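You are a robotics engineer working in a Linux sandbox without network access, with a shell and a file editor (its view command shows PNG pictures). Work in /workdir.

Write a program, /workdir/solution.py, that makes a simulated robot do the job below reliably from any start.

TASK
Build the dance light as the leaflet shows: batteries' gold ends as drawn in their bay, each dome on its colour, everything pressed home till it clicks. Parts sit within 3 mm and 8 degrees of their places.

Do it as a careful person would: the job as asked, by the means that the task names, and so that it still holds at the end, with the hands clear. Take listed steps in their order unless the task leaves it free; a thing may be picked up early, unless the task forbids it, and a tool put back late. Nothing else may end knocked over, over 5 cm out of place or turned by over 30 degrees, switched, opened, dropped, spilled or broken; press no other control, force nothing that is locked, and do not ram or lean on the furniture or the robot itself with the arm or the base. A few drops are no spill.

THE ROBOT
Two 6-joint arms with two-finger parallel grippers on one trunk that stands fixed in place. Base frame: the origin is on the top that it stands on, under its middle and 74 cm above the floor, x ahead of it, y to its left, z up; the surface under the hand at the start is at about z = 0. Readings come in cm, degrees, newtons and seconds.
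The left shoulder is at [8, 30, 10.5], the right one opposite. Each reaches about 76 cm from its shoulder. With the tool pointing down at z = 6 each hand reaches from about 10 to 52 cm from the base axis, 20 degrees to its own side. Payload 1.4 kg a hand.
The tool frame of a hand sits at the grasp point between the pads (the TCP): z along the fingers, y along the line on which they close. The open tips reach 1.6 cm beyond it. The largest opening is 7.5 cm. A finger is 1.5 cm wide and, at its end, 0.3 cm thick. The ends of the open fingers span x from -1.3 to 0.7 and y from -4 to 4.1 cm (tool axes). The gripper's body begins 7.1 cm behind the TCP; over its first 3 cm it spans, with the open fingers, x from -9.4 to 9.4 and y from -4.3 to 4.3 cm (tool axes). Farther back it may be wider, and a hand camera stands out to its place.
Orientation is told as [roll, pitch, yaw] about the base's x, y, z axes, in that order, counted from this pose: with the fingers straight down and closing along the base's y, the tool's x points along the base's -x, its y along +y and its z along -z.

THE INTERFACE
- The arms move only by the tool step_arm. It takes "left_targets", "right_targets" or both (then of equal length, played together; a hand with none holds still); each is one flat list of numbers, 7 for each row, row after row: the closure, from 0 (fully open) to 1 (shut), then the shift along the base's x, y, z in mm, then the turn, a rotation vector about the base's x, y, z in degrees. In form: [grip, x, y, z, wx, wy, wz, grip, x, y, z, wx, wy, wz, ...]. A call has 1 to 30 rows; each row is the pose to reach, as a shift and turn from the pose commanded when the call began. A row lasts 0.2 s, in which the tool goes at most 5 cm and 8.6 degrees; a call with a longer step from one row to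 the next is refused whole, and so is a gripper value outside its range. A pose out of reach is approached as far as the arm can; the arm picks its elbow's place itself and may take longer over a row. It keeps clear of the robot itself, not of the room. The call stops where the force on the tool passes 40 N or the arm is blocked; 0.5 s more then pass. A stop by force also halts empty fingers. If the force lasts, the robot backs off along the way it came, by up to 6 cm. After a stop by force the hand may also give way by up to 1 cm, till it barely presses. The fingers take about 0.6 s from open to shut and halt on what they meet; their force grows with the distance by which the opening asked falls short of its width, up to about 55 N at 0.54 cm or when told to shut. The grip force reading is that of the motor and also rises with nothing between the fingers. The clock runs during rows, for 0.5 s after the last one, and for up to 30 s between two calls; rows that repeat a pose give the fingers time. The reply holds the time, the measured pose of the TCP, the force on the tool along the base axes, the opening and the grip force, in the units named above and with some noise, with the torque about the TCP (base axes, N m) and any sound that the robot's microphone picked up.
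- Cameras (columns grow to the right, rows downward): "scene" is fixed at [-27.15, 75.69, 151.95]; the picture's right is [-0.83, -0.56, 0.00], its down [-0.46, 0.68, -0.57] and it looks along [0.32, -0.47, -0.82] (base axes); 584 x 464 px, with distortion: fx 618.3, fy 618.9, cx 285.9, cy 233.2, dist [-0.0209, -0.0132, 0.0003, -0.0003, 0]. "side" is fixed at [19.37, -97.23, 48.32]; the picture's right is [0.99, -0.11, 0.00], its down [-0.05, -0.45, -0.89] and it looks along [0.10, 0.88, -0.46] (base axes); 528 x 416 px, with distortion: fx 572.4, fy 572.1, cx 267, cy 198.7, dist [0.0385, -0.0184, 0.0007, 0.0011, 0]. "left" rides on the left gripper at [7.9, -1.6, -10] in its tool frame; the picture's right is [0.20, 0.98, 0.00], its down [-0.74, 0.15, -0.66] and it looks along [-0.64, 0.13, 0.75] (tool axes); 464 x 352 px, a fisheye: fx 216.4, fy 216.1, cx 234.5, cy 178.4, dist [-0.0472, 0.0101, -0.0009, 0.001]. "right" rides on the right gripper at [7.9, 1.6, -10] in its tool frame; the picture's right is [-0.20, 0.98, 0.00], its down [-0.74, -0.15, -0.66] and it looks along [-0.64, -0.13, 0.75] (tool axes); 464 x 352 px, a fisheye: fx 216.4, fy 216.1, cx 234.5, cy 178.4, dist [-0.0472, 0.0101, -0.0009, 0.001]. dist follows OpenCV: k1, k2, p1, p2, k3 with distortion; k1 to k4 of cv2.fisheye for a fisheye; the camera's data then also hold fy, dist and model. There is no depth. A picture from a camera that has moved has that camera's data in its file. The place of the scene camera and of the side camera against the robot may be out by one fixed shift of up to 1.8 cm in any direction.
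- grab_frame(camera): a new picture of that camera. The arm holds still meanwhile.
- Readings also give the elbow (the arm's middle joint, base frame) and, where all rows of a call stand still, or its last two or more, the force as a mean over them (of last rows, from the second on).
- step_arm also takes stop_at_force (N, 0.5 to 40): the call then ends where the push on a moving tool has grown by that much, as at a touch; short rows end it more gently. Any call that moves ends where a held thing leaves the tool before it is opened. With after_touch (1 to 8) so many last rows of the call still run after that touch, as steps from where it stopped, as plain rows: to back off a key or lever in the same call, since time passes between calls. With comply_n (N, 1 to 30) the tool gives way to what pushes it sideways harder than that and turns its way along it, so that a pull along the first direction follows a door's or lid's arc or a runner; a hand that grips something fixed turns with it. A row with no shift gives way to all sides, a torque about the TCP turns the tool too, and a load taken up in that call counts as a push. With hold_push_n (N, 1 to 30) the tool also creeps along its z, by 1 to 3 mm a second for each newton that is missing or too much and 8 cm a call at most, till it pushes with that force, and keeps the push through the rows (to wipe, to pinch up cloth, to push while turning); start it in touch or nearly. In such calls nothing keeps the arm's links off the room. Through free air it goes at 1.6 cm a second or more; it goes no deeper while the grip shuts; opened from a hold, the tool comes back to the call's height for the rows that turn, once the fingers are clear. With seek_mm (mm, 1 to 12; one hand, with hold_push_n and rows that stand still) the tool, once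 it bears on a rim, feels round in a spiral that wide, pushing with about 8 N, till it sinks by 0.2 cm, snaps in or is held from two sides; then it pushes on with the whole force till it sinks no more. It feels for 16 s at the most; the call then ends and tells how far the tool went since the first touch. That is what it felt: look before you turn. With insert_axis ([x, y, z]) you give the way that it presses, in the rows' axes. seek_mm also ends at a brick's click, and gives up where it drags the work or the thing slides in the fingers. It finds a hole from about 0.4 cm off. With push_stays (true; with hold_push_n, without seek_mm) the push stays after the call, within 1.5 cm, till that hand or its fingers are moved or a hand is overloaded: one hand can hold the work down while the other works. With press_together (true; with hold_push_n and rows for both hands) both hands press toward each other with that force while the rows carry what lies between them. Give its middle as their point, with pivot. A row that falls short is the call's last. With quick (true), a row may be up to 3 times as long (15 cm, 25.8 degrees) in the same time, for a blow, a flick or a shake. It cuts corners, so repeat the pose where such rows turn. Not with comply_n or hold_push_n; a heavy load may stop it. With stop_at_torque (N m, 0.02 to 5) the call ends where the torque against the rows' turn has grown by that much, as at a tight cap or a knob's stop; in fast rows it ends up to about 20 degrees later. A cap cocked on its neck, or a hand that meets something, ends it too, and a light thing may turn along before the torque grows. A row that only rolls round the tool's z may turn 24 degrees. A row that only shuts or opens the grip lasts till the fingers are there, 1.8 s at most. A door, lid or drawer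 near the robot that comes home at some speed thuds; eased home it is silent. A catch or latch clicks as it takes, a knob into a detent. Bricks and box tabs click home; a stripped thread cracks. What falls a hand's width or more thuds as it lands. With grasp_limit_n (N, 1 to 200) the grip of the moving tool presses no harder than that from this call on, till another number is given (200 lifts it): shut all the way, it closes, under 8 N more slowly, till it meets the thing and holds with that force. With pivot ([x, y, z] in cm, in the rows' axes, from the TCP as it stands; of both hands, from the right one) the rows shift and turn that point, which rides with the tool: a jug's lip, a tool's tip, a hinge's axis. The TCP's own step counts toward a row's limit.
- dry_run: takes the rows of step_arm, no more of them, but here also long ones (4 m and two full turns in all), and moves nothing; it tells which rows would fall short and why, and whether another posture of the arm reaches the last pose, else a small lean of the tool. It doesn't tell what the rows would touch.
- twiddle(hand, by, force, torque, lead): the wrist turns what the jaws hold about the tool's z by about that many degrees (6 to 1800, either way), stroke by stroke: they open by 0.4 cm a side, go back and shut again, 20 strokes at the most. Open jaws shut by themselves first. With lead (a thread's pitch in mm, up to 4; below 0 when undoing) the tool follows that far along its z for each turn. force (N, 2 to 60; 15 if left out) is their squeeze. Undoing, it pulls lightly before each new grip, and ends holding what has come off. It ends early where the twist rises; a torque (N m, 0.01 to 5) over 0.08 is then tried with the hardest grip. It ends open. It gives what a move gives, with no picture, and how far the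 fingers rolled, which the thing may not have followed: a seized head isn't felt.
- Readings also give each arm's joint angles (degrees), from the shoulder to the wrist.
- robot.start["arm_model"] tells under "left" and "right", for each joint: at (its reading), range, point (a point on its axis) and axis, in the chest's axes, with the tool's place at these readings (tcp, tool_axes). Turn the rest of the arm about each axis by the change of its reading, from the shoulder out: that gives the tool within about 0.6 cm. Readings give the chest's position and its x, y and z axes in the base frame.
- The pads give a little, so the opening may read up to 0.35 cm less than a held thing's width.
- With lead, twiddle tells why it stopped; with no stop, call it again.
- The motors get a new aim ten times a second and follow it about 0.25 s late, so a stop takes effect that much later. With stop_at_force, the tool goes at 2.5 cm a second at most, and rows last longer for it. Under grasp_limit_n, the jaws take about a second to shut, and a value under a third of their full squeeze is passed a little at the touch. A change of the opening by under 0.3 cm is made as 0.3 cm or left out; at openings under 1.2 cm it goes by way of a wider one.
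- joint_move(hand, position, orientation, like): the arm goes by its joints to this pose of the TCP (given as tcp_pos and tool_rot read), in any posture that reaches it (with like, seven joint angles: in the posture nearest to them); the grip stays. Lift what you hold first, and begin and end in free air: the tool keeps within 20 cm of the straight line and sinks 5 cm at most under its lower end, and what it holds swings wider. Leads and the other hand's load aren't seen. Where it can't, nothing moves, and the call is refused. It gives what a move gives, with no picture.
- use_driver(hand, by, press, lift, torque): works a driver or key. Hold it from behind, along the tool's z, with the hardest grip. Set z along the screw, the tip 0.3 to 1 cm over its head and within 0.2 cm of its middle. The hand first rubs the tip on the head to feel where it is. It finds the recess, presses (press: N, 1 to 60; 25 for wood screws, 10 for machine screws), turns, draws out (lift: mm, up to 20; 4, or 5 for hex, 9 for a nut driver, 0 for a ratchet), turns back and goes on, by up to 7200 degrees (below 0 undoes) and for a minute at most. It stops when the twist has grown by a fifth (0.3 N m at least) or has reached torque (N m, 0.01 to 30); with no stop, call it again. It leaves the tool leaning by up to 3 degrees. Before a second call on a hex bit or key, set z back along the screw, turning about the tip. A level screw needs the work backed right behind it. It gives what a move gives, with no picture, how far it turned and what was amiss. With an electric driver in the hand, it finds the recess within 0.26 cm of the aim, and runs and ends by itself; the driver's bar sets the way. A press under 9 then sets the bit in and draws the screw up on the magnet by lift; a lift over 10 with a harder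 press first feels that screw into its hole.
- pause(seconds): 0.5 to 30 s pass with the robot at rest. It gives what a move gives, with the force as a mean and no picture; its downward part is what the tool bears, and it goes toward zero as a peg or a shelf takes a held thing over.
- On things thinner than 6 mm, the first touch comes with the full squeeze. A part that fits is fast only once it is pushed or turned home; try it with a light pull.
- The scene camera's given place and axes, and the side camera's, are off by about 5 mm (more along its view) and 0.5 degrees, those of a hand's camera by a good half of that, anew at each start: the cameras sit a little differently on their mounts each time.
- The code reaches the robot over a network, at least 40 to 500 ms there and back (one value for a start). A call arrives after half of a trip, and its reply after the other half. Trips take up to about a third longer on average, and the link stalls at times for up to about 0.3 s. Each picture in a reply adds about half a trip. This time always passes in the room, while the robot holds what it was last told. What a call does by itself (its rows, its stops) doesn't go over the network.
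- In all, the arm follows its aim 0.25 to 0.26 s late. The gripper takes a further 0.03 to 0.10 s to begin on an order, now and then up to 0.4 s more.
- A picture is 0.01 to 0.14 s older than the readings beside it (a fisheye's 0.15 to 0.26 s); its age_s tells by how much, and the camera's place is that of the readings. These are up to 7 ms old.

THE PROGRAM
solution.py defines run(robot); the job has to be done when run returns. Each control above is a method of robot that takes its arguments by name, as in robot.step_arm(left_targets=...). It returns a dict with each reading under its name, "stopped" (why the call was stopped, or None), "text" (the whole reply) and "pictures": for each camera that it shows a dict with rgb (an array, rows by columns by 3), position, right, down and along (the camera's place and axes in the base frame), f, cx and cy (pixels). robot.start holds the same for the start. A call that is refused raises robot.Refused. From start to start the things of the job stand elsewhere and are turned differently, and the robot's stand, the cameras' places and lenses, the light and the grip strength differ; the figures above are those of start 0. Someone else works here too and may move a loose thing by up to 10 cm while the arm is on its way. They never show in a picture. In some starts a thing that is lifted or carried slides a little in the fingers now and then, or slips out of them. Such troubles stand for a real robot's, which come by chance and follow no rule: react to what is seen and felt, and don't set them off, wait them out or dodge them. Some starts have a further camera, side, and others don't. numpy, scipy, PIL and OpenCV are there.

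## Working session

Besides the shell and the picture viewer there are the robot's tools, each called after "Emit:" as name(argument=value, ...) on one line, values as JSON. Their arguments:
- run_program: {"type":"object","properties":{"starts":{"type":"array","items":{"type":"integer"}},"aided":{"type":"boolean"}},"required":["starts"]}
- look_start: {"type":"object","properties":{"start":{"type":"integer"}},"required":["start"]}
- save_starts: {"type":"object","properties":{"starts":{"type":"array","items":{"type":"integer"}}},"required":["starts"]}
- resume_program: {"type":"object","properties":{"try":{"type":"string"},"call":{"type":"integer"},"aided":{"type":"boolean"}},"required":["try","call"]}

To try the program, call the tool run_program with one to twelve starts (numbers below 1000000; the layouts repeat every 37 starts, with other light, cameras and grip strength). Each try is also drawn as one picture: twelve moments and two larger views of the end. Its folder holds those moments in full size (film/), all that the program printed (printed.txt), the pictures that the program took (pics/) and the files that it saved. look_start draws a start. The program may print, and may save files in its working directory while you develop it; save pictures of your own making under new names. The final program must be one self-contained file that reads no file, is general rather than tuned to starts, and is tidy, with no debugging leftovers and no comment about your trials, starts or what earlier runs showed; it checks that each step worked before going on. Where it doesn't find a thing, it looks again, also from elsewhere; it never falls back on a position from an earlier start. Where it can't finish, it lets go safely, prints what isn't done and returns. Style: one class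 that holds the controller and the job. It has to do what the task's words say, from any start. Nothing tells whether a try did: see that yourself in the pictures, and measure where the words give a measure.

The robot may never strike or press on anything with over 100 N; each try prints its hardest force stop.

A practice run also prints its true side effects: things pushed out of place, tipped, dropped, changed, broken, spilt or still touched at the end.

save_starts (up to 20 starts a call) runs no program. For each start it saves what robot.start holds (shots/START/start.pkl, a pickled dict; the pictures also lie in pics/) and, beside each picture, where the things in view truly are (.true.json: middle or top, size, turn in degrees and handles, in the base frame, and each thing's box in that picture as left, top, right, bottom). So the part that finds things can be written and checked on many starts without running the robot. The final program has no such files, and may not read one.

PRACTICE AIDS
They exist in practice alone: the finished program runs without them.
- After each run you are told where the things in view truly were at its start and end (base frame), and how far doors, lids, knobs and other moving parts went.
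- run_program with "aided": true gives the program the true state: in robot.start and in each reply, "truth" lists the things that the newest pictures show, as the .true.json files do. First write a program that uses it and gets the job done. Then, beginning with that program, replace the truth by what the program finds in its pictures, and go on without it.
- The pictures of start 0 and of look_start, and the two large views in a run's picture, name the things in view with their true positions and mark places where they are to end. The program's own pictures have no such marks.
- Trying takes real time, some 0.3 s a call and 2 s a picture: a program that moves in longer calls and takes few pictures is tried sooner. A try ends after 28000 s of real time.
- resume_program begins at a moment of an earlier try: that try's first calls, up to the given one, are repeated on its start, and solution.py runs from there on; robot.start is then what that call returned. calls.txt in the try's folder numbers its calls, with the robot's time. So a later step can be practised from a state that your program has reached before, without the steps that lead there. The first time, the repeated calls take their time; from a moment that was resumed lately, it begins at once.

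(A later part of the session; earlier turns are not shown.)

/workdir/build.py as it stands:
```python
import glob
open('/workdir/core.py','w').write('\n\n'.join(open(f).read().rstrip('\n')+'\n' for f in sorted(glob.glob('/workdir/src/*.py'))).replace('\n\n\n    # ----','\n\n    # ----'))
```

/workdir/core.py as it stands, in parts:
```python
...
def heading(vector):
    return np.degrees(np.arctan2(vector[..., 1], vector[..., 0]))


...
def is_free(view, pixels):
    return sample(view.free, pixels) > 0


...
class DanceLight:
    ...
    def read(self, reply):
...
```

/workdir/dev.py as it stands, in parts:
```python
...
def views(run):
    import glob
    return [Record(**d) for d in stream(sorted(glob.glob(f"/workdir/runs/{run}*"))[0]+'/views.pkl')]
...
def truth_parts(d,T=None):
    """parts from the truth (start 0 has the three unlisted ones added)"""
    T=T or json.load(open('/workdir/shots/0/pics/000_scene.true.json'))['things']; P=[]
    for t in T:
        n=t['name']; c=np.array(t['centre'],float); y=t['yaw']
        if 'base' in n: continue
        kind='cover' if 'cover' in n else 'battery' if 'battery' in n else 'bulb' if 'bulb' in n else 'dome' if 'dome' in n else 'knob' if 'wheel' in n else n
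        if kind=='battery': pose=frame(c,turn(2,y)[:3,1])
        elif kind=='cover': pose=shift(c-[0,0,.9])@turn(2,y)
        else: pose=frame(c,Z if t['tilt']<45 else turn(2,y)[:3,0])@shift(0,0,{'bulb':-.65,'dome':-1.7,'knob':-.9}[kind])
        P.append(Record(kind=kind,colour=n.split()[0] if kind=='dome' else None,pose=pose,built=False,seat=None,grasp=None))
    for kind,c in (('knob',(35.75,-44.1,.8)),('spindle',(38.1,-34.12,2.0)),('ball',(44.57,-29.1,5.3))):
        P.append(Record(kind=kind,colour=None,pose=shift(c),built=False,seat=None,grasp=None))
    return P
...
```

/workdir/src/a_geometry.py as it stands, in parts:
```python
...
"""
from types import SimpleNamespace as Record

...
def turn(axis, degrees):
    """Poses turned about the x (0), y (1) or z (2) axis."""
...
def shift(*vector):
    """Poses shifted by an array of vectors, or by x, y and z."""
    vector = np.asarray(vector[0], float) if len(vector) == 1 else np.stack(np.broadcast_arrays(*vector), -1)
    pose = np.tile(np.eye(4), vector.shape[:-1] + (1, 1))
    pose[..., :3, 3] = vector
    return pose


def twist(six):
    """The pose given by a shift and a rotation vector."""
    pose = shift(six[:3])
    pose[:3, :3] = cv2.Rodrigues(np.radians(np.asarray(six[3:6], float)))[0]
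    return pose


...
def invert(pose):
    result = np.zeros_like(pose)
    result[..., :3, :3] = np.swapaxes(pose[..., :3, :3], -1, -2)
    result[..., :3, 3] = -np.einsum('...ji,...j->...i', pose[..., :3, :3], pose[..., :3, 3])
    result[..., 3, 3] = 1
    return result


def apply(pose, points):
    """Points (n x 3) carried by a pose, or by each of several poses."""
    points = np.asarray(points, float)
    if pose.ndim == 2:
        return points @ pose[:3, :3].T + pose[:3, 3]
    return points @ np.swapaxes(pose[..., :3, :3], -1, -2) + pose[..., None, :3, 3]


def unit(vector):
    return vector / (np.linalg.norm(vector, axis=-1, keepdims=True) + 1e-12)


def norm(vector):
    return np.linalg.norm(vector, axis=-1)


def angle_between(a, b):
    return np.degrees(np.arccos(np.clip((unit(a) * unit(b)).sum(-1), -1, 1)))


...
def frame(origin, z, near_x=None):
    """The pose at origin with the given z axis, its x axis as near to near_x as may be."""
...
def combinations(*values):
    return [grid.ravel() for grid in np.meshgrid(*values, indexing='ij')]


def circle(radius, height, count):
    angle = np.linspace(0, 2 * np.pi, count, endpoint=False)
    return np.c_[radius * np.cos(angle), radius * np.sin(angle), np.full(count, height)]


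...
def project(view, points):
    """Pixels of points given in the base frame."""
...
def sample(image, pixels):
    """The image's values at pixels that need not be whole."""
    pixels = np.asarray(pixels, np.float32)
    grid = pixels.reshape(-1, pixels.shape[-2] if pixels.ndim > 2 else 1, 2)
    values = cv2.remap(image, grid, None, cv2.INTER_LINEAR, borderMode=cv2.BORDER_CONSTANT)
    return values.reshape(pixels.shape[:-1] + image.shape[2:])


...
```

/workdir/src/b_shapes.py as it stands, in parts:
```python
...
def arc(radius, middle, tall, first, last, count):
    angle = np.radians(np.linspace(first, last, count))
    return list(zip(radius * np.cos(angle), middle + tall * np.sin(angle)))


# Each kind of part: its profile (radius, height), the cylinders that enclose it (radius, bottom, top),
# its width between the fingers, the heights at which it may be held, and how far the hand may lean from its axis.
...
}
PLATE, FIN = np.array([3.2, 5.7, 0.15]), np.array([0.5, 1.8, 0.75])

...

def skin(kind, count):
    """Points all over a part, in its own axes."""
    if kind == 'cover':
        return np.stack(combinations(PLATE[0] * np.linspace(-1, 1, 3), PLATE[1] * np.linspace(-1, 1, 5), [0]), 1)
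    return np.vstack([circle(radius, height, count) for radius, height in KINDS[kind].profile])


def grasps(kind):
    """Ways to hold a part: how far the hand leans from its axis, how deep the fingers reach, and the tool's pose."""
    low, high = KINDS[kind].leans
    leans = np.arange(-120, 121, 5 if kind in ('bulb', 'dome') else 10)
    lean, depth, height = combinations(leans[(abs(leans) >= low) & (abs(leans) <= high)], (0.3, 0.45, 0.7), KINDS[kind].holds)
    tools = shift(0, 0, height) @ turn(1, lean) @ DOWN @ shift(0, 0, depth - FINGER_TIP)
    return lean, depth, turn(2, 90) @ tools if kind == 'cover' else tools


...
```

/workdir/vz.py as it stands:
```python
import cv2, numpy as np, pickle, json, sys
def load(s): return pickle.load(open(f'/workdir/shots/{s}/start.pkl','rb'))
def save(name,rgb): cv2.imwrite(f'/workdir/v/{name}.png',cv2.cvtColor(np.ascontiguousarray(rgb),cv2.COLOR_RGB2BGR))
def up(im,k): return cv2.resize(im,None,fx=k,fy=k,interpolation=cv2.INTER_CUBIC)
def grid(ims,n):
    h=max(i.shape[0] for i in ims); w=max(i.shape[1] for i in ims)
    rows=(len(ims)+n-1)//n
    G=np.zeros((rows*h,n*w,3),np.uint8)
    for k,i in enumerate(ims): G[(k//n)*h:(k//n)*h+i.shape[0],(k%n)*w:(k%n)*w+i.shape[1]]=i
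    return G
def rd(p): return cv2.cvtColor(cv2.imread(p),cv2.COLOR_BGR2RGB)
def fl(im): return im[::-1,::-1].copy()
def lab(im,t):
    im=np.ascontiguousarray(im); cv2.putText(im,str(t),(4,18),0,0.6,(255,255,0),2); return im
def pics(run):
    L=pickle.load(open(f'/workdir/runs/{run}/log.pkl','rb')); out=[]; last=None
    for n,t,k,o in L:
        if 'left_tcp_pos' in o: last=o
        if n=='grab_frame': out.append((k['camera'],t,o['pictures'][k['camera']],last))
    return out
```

View /workdir/v/a.png

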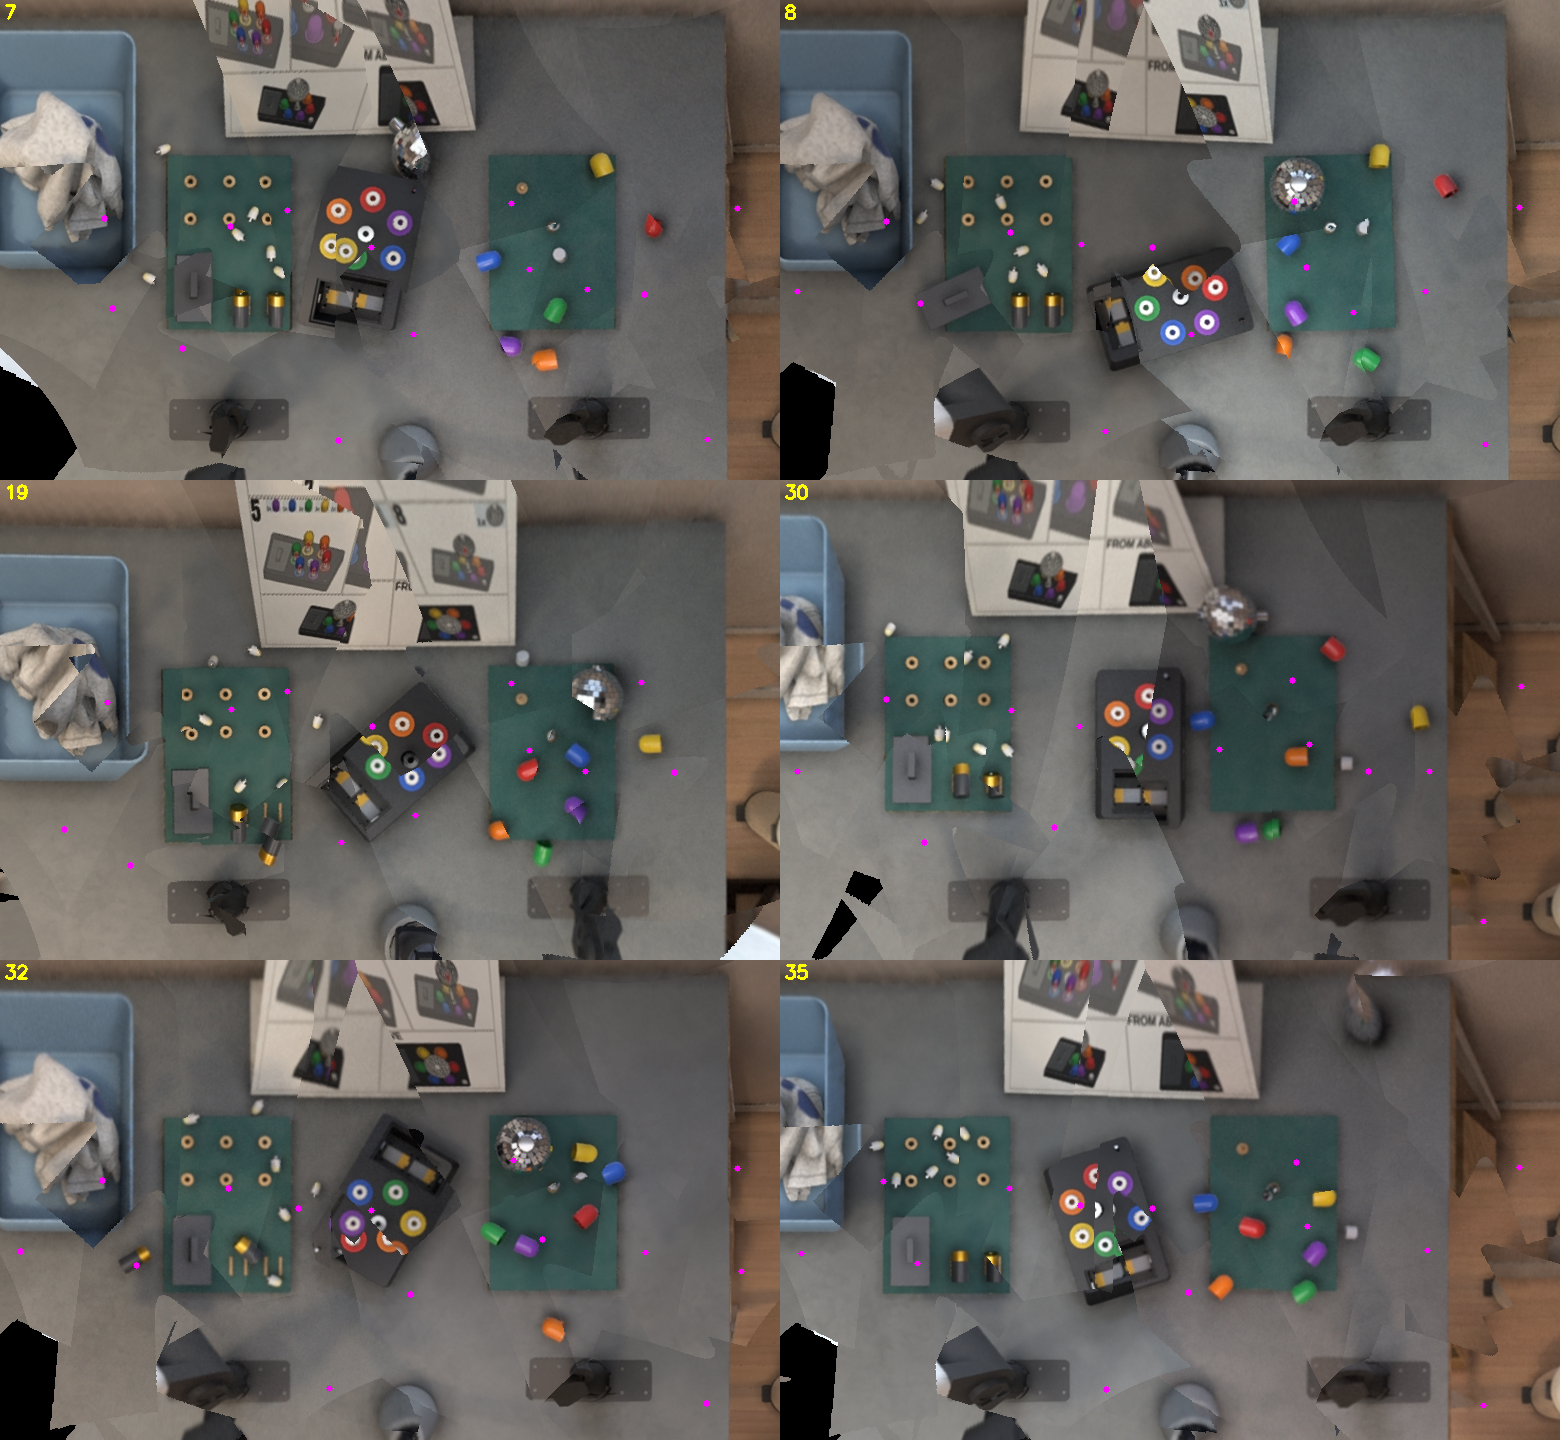

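```bash
cd /workdir && python3 - <<'EOF'
s=open('src/b_shapes.py').read()
a=s.index('# Each kind of part'); b=s.index('PLATE, FIN')
s=s[:a]+'''# Each kind of part: the profiles (radius, height) of its convex pieces, the cylinders that enclose it (radius, bottom,
# top), the height of its middle, its width between the fingers, the heights at which it may be held, and how far the
# hand may lean from its axis.
KINDS = {
    'battery': Record(pieces=[[(1.3, -2.5), (1.3, 2.5)]], blocks=[(1.3, -2.5, 2.5)],
                      middle=0.0, width=2.6, holds=(0,), leans=(60, 120)),
    'cover': Record(middle=0.3, width=1.0, holds=(1.1,), leans=(0, 35)),
    'bulb': Record(pieces=[[(0.7, 0)] + arc(0.7, 1.2, 0.7, 0, 90, 6), [(0.27, -0.6), (0.27, 0)]],
                   blocks=[(0.3, -0.6, 0), (0.7, 0, 1.8)], middle=0.9, width=1.4, holds=(0.8,), leans=(0, 110)),
    'dome': Record(pieces=[[(1.4, 0)] + arc(1.4, 2.1, 1.3, 0, 90, 7)], blocks=[(1.4, 0, 2.7), (1.05, 2.7, 3.4)],
                   middle=1.6, width=2.8, holds=(1.6,), leans=(0, 110)),
    'knob': Record(pieces=[[(1.0, 0), (1.0, 1.8)]], blocks=[(1.0, 0, 1.8)],
                   middle=0.9, width=2.0, holds=(1.1,), leans=(0, 110)),
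    'spindle': Record(pieces=[[(0.6, 0.15), (0.6, 5.1)], [(0.9, 0), (0.9, 0.15)], [(0.38, 5.1), (0.38, 6.35)],
                              [(0.35, -1.0), (0.35, 0)]], blocks=[(0.9, 0, 0.2), (0.6, -1.0, 6.35)],
                      middle=2.6, width=1.2, holds=(3.0, 4.0), leans=(0, 110)),
    'ball': Record(pieces=[arc(3.75, 0, 3.75, -90, 90, 15), [(1.0, 3.6), (1.0, 5.7)], [(0.8, -4.1), (0.8, -3.6)]],
                   blocks=[(3.75, -1.4, 1.4), (3.2, -2.6, 2.6), (2.3, -3.3, 3.3), (1.0, -4.1, 5.7)],
                   middle=0.0, width=2.0, holds=(4.9,), leans=(0, 105)),
}
'''+s[b:]
a=s.index('def skin'); b=s.index('def grasps')
s=s[:a]+'''@lru_cache(None)
def pieces(kind, count=28):
    """Points on each convex piece of a part, in its own axes."""
    if kind == 'cover':
        corners = np.stack(combinations(*[(-1, 1)] * 3), 1)
        return [(corners + Z)[corners[:, 2] > 0] * PLATE, (corners + Z) * FIN + 2 * PLATE * Z]
    return [np.vstack([circle(*point, count) for point in profile]) for profile in KINDS[kind].pieces]


def skin(kind, count):
    """Points all over a part, in its own axes."""
    if kind == 'cover':
        return np.stack(combinations(PLATE[0] * np.linspace(-1, 1, 3), PLATE[1] * np.linspace(-1, 1, 5), [0]), 1)
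    return np.vstack(pieces(kind, count))


'''+s[b:]
open('src/b_shapes.py','w').write(s)
s=open('src/a_geometry.py').read()
s=s.replace('from types import','from functools import lru_cache\nfrom types import')
open('src/a_geometry.py','w').write(s)
EOF
cat > src/d_partvision.py <<'EOF'
# ---------------------------------------------------------------- seeing the parts

TINTS = np.array([[0.58, 1.0, 0.6], [0.58, -1.0, 0.6], [0.58, 0, -1.2]], np.float32)


def edge_field(view):
    """For each pixel the doubled direction of its edge, as a vector that grows to length one with the contrast."""
    if not hasattr(view, 'edges'):
        tints = cv2.GaussianBlur(view.rgb.astype(np.float32), (0, 0), 1.0) @ TINTS
        across, down = cv2.Sobel(tints, -1, 1, 0, ksize=1), cv2.Sobel(tints, -1, 0, 1, ksize=1)
        xx, yy, xy = (across * across).sum(2), (down * down).sum(2), (across * down).sum(2)
        view.grain = np.percentile((xx + yy)[view.free > 0], 35)
        field = np.dstack([xx - yy, 2 * xy]) / (xx + yy + 5 * view.grain + 30)[..., None]
        view.edges = np.round(field * 10000).astype(np.int16)
    return view.edges


def edge_match(view, pixels, normals):
    """From -1 to 1: how well the picture's edges run along an outline."""
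    field = sample(edge_field(view), pixels) / 10000
    x, y = normals[..., 0], normals[..., 1]
    return field[..., 0] * (x * x - y * y) + field[..., 1] * 2 * x * y


def outline(view, kind, pose, spacing=0.16):
    """A part's outline in a picture: points in the part's axes, their pixels, and the outward normals there."""
    eye = frame(view.pose[:3, 3], pose[:3, 3] - view.pose[:3, 3])
    to_eye = invert(eye) @ pose
    hulls = []
    for piece in pieces(kind):
        local = apply(to_eye, piece)
        flat = (local[:, :2] / local[:, 2:] * to_eye[2, 3]).astype(np.float32)
        order = cv2.convexHull(flat, returnPoints=False)[:, 0]
        order = np.r_[order, order[0]]
        hulls.append((piece[order], flat[order]))
    points, tangents = [], []
    for index, (corners, flat) in enumerate(hulls):
        run = np.r_[0, np.cumsum(norm(np.diff(flat, axis=0)) + 1e-6)]
        marks = np.linspace(0, run[-1], int(np.clip(run[-1] / spacing, 8, 110)), endpoint=False) + 0.03
        side = np.minimum(np.searchsorted(run, marks) - 1, len(run) - 2)
        share = ((marks - run[side]) / np.diff(run)[side])[:, None]
        spots, keep = flat[side] + share * np.diff(flat, axis=0)[side], np.ones(len(marks), bool)
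        for other, (_, rim) in enumerate(hulls):
            if other != index and kind != 'cover':
                along = unit(np.diff(rim, axis=0))
                away = spots[:, None] - rim[:-1]
                keep &= (away[..., 0] * along[:, 1] - away[..., 1] * along[:, 0]).max(1) > 0.06
        step = np.diff(corners, axis=0)[side]
        points.append((corners[side] + share * step)[keep])
        tangents.append(unit(step)[keep])
    points, tangents = np.vstack(points), np.vstack(tangents)
    pixels = project(view, apply(pose, points))
    normals = unit(project(view, apply(pose, points + 0.01 * tangents)) - pixels)[:, ::-1] * [1, -1]
    seen = is_free(view, pixels)
    return Record(points=points[seen], pixels=pixels[seen], normals=normals[seen], share=seen.mean())


def match(views, kind, pose):
    """How well a part at a pose explains the edges in the pictures."""
    total, weight = 0, 0.05
    for view in views:
        rim = outline(view, kind, pose)
        if len(rim.points):
            total += rim.share * edge_match(view, rim.pixels, rim.normals).mean()
            weight += rim.share
    return total / weight


def colour_steps(view, pixels, normals, reach):
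    """Where along each normal the colour changes most, and by how much against the picture's grain."""
    steps = np.arange(-reach - 1, reach + 1.01, 0.25)
    line = pixels[:, None] + steps[:, None] * normals[:, None]
    sideways = normals[:, None, ::-1] * [1, -1]
    profile = sum(sample(view.rgb, line + k * sideways).astype(np.float32) for k in (-1, 0, 1)) @ TINTS / 3
    change = 8 * norm(gaussian_filter1d(profile, 3, axis=1, order=1, mode='nearest'))
    edge_field(view)
    change /= np.sqrt(view.grain + 6)
    favour = np.log1p(change) - 0.35 * (steps / reach) ** 2
    peaks = (change[:, 4:-4] >= change[:, 3:-5]) & (change[:, 4:-4] >= change[:, 5:-3])
    peak = np.where(peaks, favour[:, 4:-4], -9).argmax(1) + 4
    before, top, after = (change[np.arange(len(peak)), peak + k] for k in (-1, 0, 1))
    offsets = steps[peak] + 0.25 * np.clip((before - after) / (2 * (before - 2 * top + after) - 1e-9), -1, 1)
    return offsets, top * peaks.any(1)


def refine(views, kind, pose, axes, spread, reaches=(3, 2, 1.5)):
    """Fits a part's outline to the pictures. It may shift and turn along the given axes by about the given spread."""
    change, lens = np.zeros(6), invert(axes) @ pose
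    for reach in reaches:
        pose = axes @ twist(change) @ lens
        normal, right = np.diag(1 / np.square(spread)), -change / np.square(spread)
        for view in views:
            rim = outline(view, kind, pose)
            if len(rim.points) < 6:
                continue
            offsets, strength = colour_steps(view, rim.pixels, rim.normals, reach)
            nudged = np.array([axes @ twist(change + 1e-3 * e) @ lens for e in np.eye(6)])
            slope = 1e3 * ((project(view, apply(nudged, rim.points)) - rim.pixels) * rim.normals).sum(-1).T
            slope = np.c_[slope, np.ones(len(slope))]
            weight = np.clip(strength / 3 - 0.6, 0, 1) / 0.6 ** 2
            leeway = np.r_[0.07, 0.07, 0.07, 0.3, 0.3, 0.3, 0.3]
            step = np.zeros(7)
            for _ in range(3):
                trust = weight / (1 + ((offsets - slope @ step) / (0.3 * reach)) ** 2)
                mine, pull = slope.T @ (slope * trust[:, None]), slope.T @ (trust * offsets)
                step = np.linalg.solve(mine + np.diag(1 / np.r_[0.3, 0.3, 0.3, 10, 10, 10, 0.3] ** 2), pull)
            soften = np.linalg.inv(np.eye(7) + mine * leeway ** 2)
            normal, right = normal + (soften @ mine)[:6, :6], right + (soften @ pull)[:6]
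        change = change + np.linalg.solve(normal, right)
    return axes @ twist(change) @ lens
EOF
python3 build.py && cat > t8.py <<'EOF'
from dev import *
import vz
P=truth_parts(None); V=views('010')+views('009')[16:]
def crop(v,kind,pose,h=None):
    c=apply(pose,[0,0,KINDS[kind].middle]); u=project(v,c); k=216/norm(v.pose[:3,3]-c)
    h=k*{'ball':6.5,'cover':7.5,'spindle':4.5,'battery':3.5,'bulb':1.8}.get(kind,2.5); z=90/h
    im=cv2.warpAffine(v.rgb,np.array([[z,0,90-z*u[0]],[0,z,90-z*u[1]]]),(180,180),flags=cv2.INTER_CUBIC)
    r=outline(v,kind,pose)
    for p,n in zip(r.pixels,r.normals):
        a=(p-u)*z+90; cv2.circle(im,tuple(int(x*16) for x in a),8,(255,0,255),-1,cv2.LINE_AA,4)
    return im
if __name__=='__main__':
  ims=[]
  for p in P:
    c=apply(p.pose,[0,0,KINDS[p.kind].middle])
    ok=sorted([v for v in V if is_free(v,project(v,c+circle(1.5,0,6))).all()],key=lambda v:norm(v.pose[:3,3]-c)*(1+angle_between(v.pose[:3,3]-c,Z)/90))[:4]
    t=time.time()
    H=[shift(c)@turn(2,a)@shift(-c)@p.pose for a in (range(0,360,30) if abs(p.pose[2,2])<.5 and p.kind!='battery' else [0])]
    H=[refine(ok,p.kind,h,shift(c),[.5,.5,.3,20,20,20],(4,3)) for h in H]
    h=max(H,key=lambda h:match(ok,p.kind,h)); h=refine(ok,p.kind,h,shift(c),[.5,.5,.3,20,20,20])
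    print(p.kind,p.colour,round(match(ok,p.kind,h),2),apply(h,[0,0,KINDS[p.kind].middle])-c,h[:3,2],round(time.time()-t,2))
    ims+=[crop(v,p.kind,h) for v in ok]
  vz.save('a',vz.grid(ims,8))
EOF
python3 t8.py
```

```text
battery None 0.54 [-0.43 -0.1  -0.19] [1.   0.01 0.02] 0.22
battery None 0.45 [-0.35 -0.16 -0.14] [1.   0.05 0.04] 0.12
cover None 0.66 [-0.28  0.11 -0.07] [-0.02 -0.01  1.  ] 0.17
bulb None 0.58 [-0.68 -0.09  0.39] [ 0.78 -0.6  -0.17] 0.6
bulb None 0.36 [-0.1  -0.06 -0.13] [ 0.82 -0.46 -0.34] 0.67
bulb None 0.7 [-0.1   0.23  0.12] [ 0.91 -0.4   0.02] 0.62
bulb None 0.31 [-0.16 -0.07  0.03] [-0.9  -0.38  0.22] 0.54
bulb None 0.44 [-0.33  0.12  0.35] [ 0.4  -0.91  0.08] 0.6
bulb None 0.43 [ 0.04 -0.14  0.01] [0.91 0.41 0.03] 0.57
dome red 0.87 [ 0.09 -0.22 -0.  ] [-0.38  0.92  0.01] 0.64
dome orange 0.83 [-0.04 -0.35  0.14] [-0.05  1.   -0.02] 0.63
dome yellow 0.93 [ 0.21 -0.15  0.11] [-0.92  0.4   0.02] 0.59
dome green 0.77 [ 0.05 -0.14  0.08] [ 0.92 -0.39 -0.  ] 0.56
dome blue 0.78 [ 0.06 -0.03  0.12] [0.   0.03 1.  ] 0.09
dome purple 0.75 [-0.13 -0.19  0.08] [ 0.8  -0.6   0.01] 0.51
knob None 0.85 [ 0.13 -0.18 -0.22] [-0.08  0.04  1.  ] 0.11
spindle None 0.45 [ 0.03 -0.01 -0.05] [0.01 0.01 1.  ] 0.21
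ball None 0.38 [-0.27  0.26  0.16] [ 0.03 -0.03  1.  ] 0.21
```

View /workdir/v/a.png

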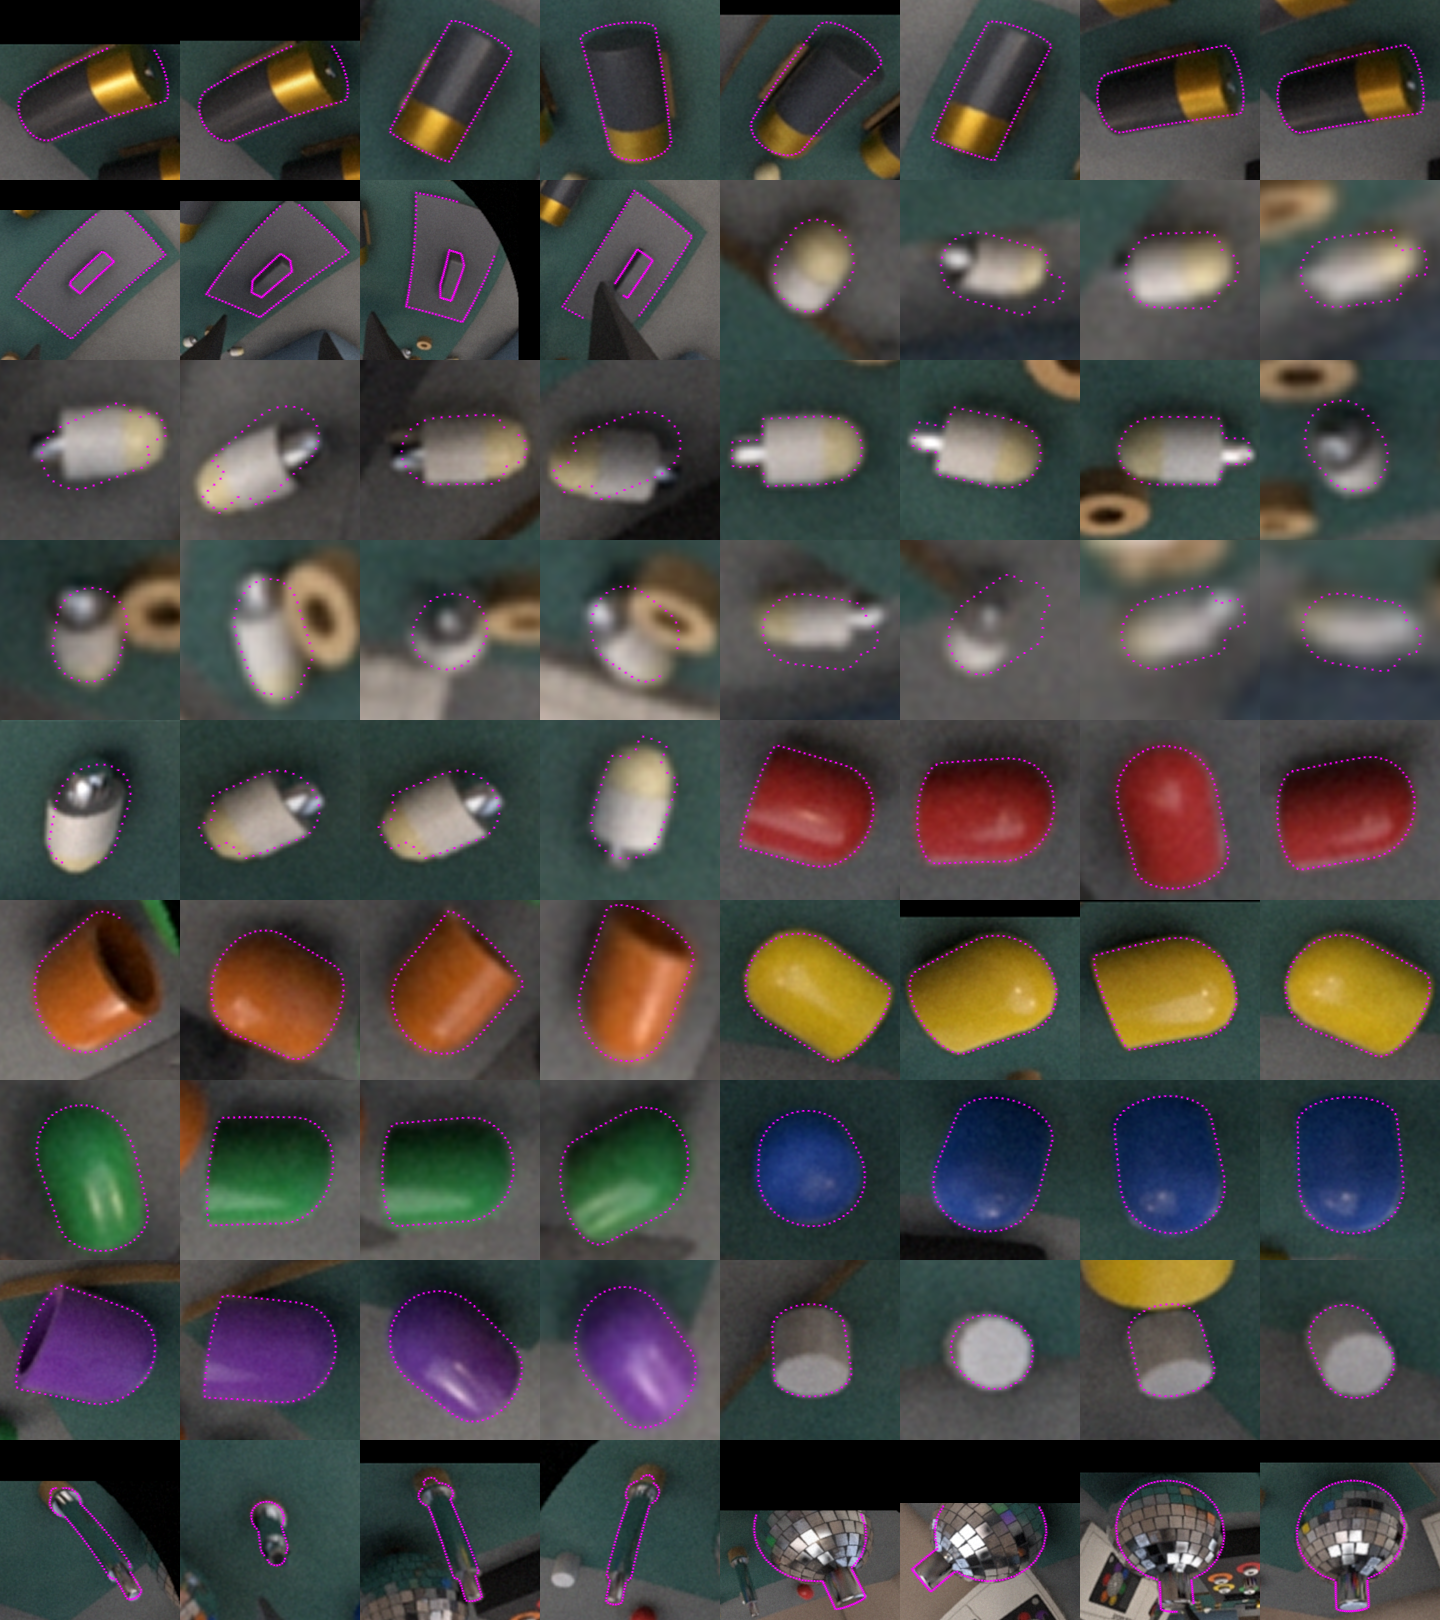

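```bash
cd /workdir && python3 - <<'EOF'
s=open('src/d_partvision.py').read()
s=s.replace('''    points, tangents = np.vstack(points), np.vstack(tangents)
''','''    bright = (np.arange(sum(map(len, points))) < len(points[0])) & (kind == 'bulb')
    points, tangents = np.vstack(points), np.vstack(tangents)
''')
s=s.replace("normals=normals[seen], share=seen.mean())","normals=normals[seen], bright=bright[seen],\n                  share=seen.mean())")
s=s.replace('''            total += rim.share * edge_match(view, rim.pixels, rim.normals).mean()
''','''            fit = edge_match(view, rim.pixels, rim.normals)
            if rim.bright.any():
                inner, outer = (sample(view.rgb, rim.pixels + k * rim.normals).mean(1) + 15 for k in (-1.3, 1.3))
                fit = np.where(rim.bright, np.minimum(fit, np.tanh(4 * np.log(inner / outer))), fit)
            total += rim.share * fit.mean()
''')
s=s.replace('''def colour_steps(view, pixels, normals, reach):
    """Where along each normal the colour changes most, and by how much against the picture's grain."""
    steps = np.arange(-reach - 1, reach + 1.01, 0.25)
    line = pixels[:, None] + steps[:, None] * normals[:, None]
    sideways = normals[:, None, ::-1] * [1, -1]
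''','''def colour_steps(view, rim, reach):
    """Where across an outline the colour changes most, and by how much against the picture's grain."""
    steps = np.arange(-reach - 1, reach + 1.01, 0.25)
    line = rim.pixels[:, None] + steps[:, None] * rim.normals[:, None]
    sideways = rim.normals[:, None, ::-1] * [1, -1]
''')
s=s.replace('''    change = 8 * norm(gaussian_filter1d(profile, 3, axis=1, order=1, mode='nearest'))
''','''    change = gaussian_filter1d(profile, 3, axis=1, order=1, mode='nearest')
    change = 8 * norm(change) * ~(rim.bright[:, None] & (change[..., 0] > 0))
''')
s=s.replace("colour_steps(view, rim.pixels, rim.normals, reach)","colour_steps(view, rim, reach)")
s+='''

def swatch(views, pose, radius, height):
    """The mean colour of a band round a part."""
    total, weight = np.full(3, 1e-3), 1e-5
    for view in views:
        eye = apply(invert(pose), view.pose[:3, 3])
        angle = np.radians(heading(eye) + np.array([-30, 0, 30]))
        pixels = project(view, apply(pose, np.c_[radius * np.cos(angle), radius * np.sin(angle), np.full(3, height)]))
        shares = is_free(view, pixels) * (1.01 - unit(eye)[2] ** 2)
        total, weight = total + shares @ sample(view.rgb, pixels), weight + shares.sum()
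    return total / weight


def warmth(colour):
    return ((colour[0] + colour[1]) / 2 - colour[2]) / (colour.max() + 10)


def looks_right(views, kind, pose):
    """From -1 to 1: whether the cream end of a bulb or the gold end of a battery is where the pose has it."""
    if kind == 'bulb':
        cap, body = swatch(views, pose, 0.6, 1.5), swatch(views, pose, 0.7, 0.5)
        return np.tanh(12 * min(warmth(cap) - warmth(body), 0.25 - warmth(body)))
    if kind == 'battery':
        gold, body = swatch(views, pose, 1.3, 1.7), swatch(views, pose, 1.3, -1.0)
        return np.tanh(5 * (warmth(gold) - 2 * abs(warmth(body)) - 0.2))
    return 0.0
'''
open('src/d_partvision.py','w').write(s)
s=open('t8.py').read()
s=s.replace("for p in P:\n","for p in P[3:9]:\n").replace("key=lambda h:match(ok,p.kind,h))","key=lambda h:match(ok,p.kind,h)+.2*looks_right(ok,p.kind,h))").replace("[.5,.5,.3,20,20,20],(4,3))","[.5,.5,.3,5,5,20],(4,3,2))").replace("round(time.time()-t,2)","round(time.time()-t,2),looks_right(ok,p.kind,h)")
open('t8.py','w').write(s)
EOF
python3 build.py; python3 t8.py
```

```text
bulb None 0.38 [-0.52  0.16  0.29] [-0.66  0.75  0.05] 0.91 0.9234584787389167
bulb None 0.24 [-0.36 -0.09  0.09] [-0.62  0.79  0.01] 0.9 0.9122096505335789
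bulb None 0.58 [-0.09  0.24  0.18] [ 0.91 -0.4  -0.11] 0.84 0.9761987953763314
bulb None 0.28 [0.11 0.06 0.03] [ 0.96  0.21 -0.2 ] 0.85 0.656504317961734
bulb None 0.53 [-0.48 -0.13  0.44] [ 0.99 -0.05 -0.09] 0.79 0.7821288139500756
bulb None 0.71 [-0.34 -0.3   0.07] [-0.88 -0.47 -0.02] 0.81 0.9733058740582557
```

View /workdir/v/a.png

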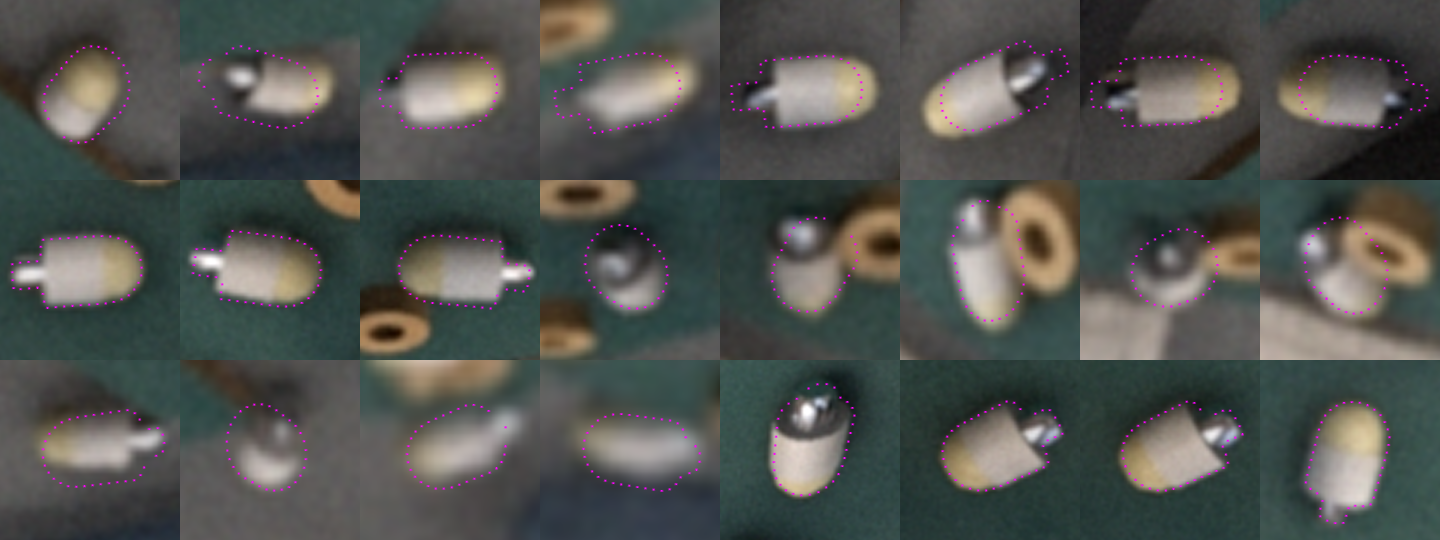

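```bash
cd /workdir && python3 - <<'EOF'
s=open('src/d_partvision.py').read()
s=s.replace('''    points, tangents = np.vstack(points), np.vstack(tangents)
''','''    points, tangents = np.vstack(points), np.vstack(tangents)
    lens = apply(invert(pose), view.pose[:3, 3])
    if kind == 'bulb' and lens[2] < 0:  # its underside is dark metal, so the white ends at the near rim
        mirror = np.eye(3) - 2 * np.outer(*[unit(lens * [1, 1, 0])] * 2)
        under = bright & (points[:, 2] < 1e-6)
        points[under], tangents[under] = points[under] @ mirror, tangents[under] @ mirror
''')
s=s.replace('''def refine(views, kind, pose, axes, spread, reaches=(3, 2, 1.5)):
    """Fits a part's outline to the pictures. It may shift and turn along the given axes by about the given spread."""
    change, lens = np.zeros(6), invert(axes) @ pose
    for reach in reaches:
        pose = axes @ twist(change) @ lens
''','''def refine(views, kind, pose, axes, spread, reaches=(0.3, 0.15, 0.1)):
    """Fits a part's outline to the pictures. It may shift and turn along the given axes by about the given spread."""
    change, rest = np.zeros(6), invert(axes) @ pose
    for search in reaches:
        pose = axes @ twist(change) @ rest
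        nudged = np.array([axes @ twist(change + 1e-3 * e) @ rest for e in np.eye(6)])
''')
s=s.replace('''            nudged = np.array([axes @ twist(change + 1e-3 * e) @ lens for e in np.eye(6)])
''','')
s=s.replace('''            offsets, strength = colour''','''            reach = max(1.5, round(2 * search * view.focal[0] / norm(pose[:3, 3] - view.pose[:3, 3])) / 2)
            offsets, strength = colour''')
s=s.replace("return axes @ twist(change) @ lens","return axes @ twist(change) @ rest")
s=s.replace("favour = np.log1p(change) - 0.35 * (steps / reach) ** 2","favour = np.log(change + 0.1) - 0.35 * (steps / reach) ** 2")
open('src/d_partvision.py','w').write(s)
s=open('t8.py').read()
s=s.replace("(4,3,2))","(.5,.3,.15))")
open('t8.py','w').write(s)
s=open('dev.py').read()
s=s.replace("'bulb':-.65","'bulb':-.9")
open('dev.py','w').write(s)
EOF
python3 build.py; python3 t8.py
```

```text
bulb None 0.3 [-0.24  0.14  0.19] [-0.75  0.64  0.18] 0.86 0.6996612753187377
bulb None 0.65 [-0.37  0.31  0.1 ] [-0.63  0.78  0.02] 0.91 0.979034916977832
bulb None 0.62 [-0.21  0.01  0.12] [ 0.92 -0.4  -0.01] 0.83 0.9703912362415597
bulb None 0.23 [-0.02  0.21 -0.04] [ 0.84  0.54 -0.01] 0.79 0.6585952327253026
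bulb None 0.35 [-0.32  0.18  0.29] [ 0.87 -0.49  0.08] 0.77 0.8680758673273692
bulb None 0.56 [-0.45 -0.14  0.02] [-0.95 -0.19  0.27] 0.82 0.9612414079716943
```

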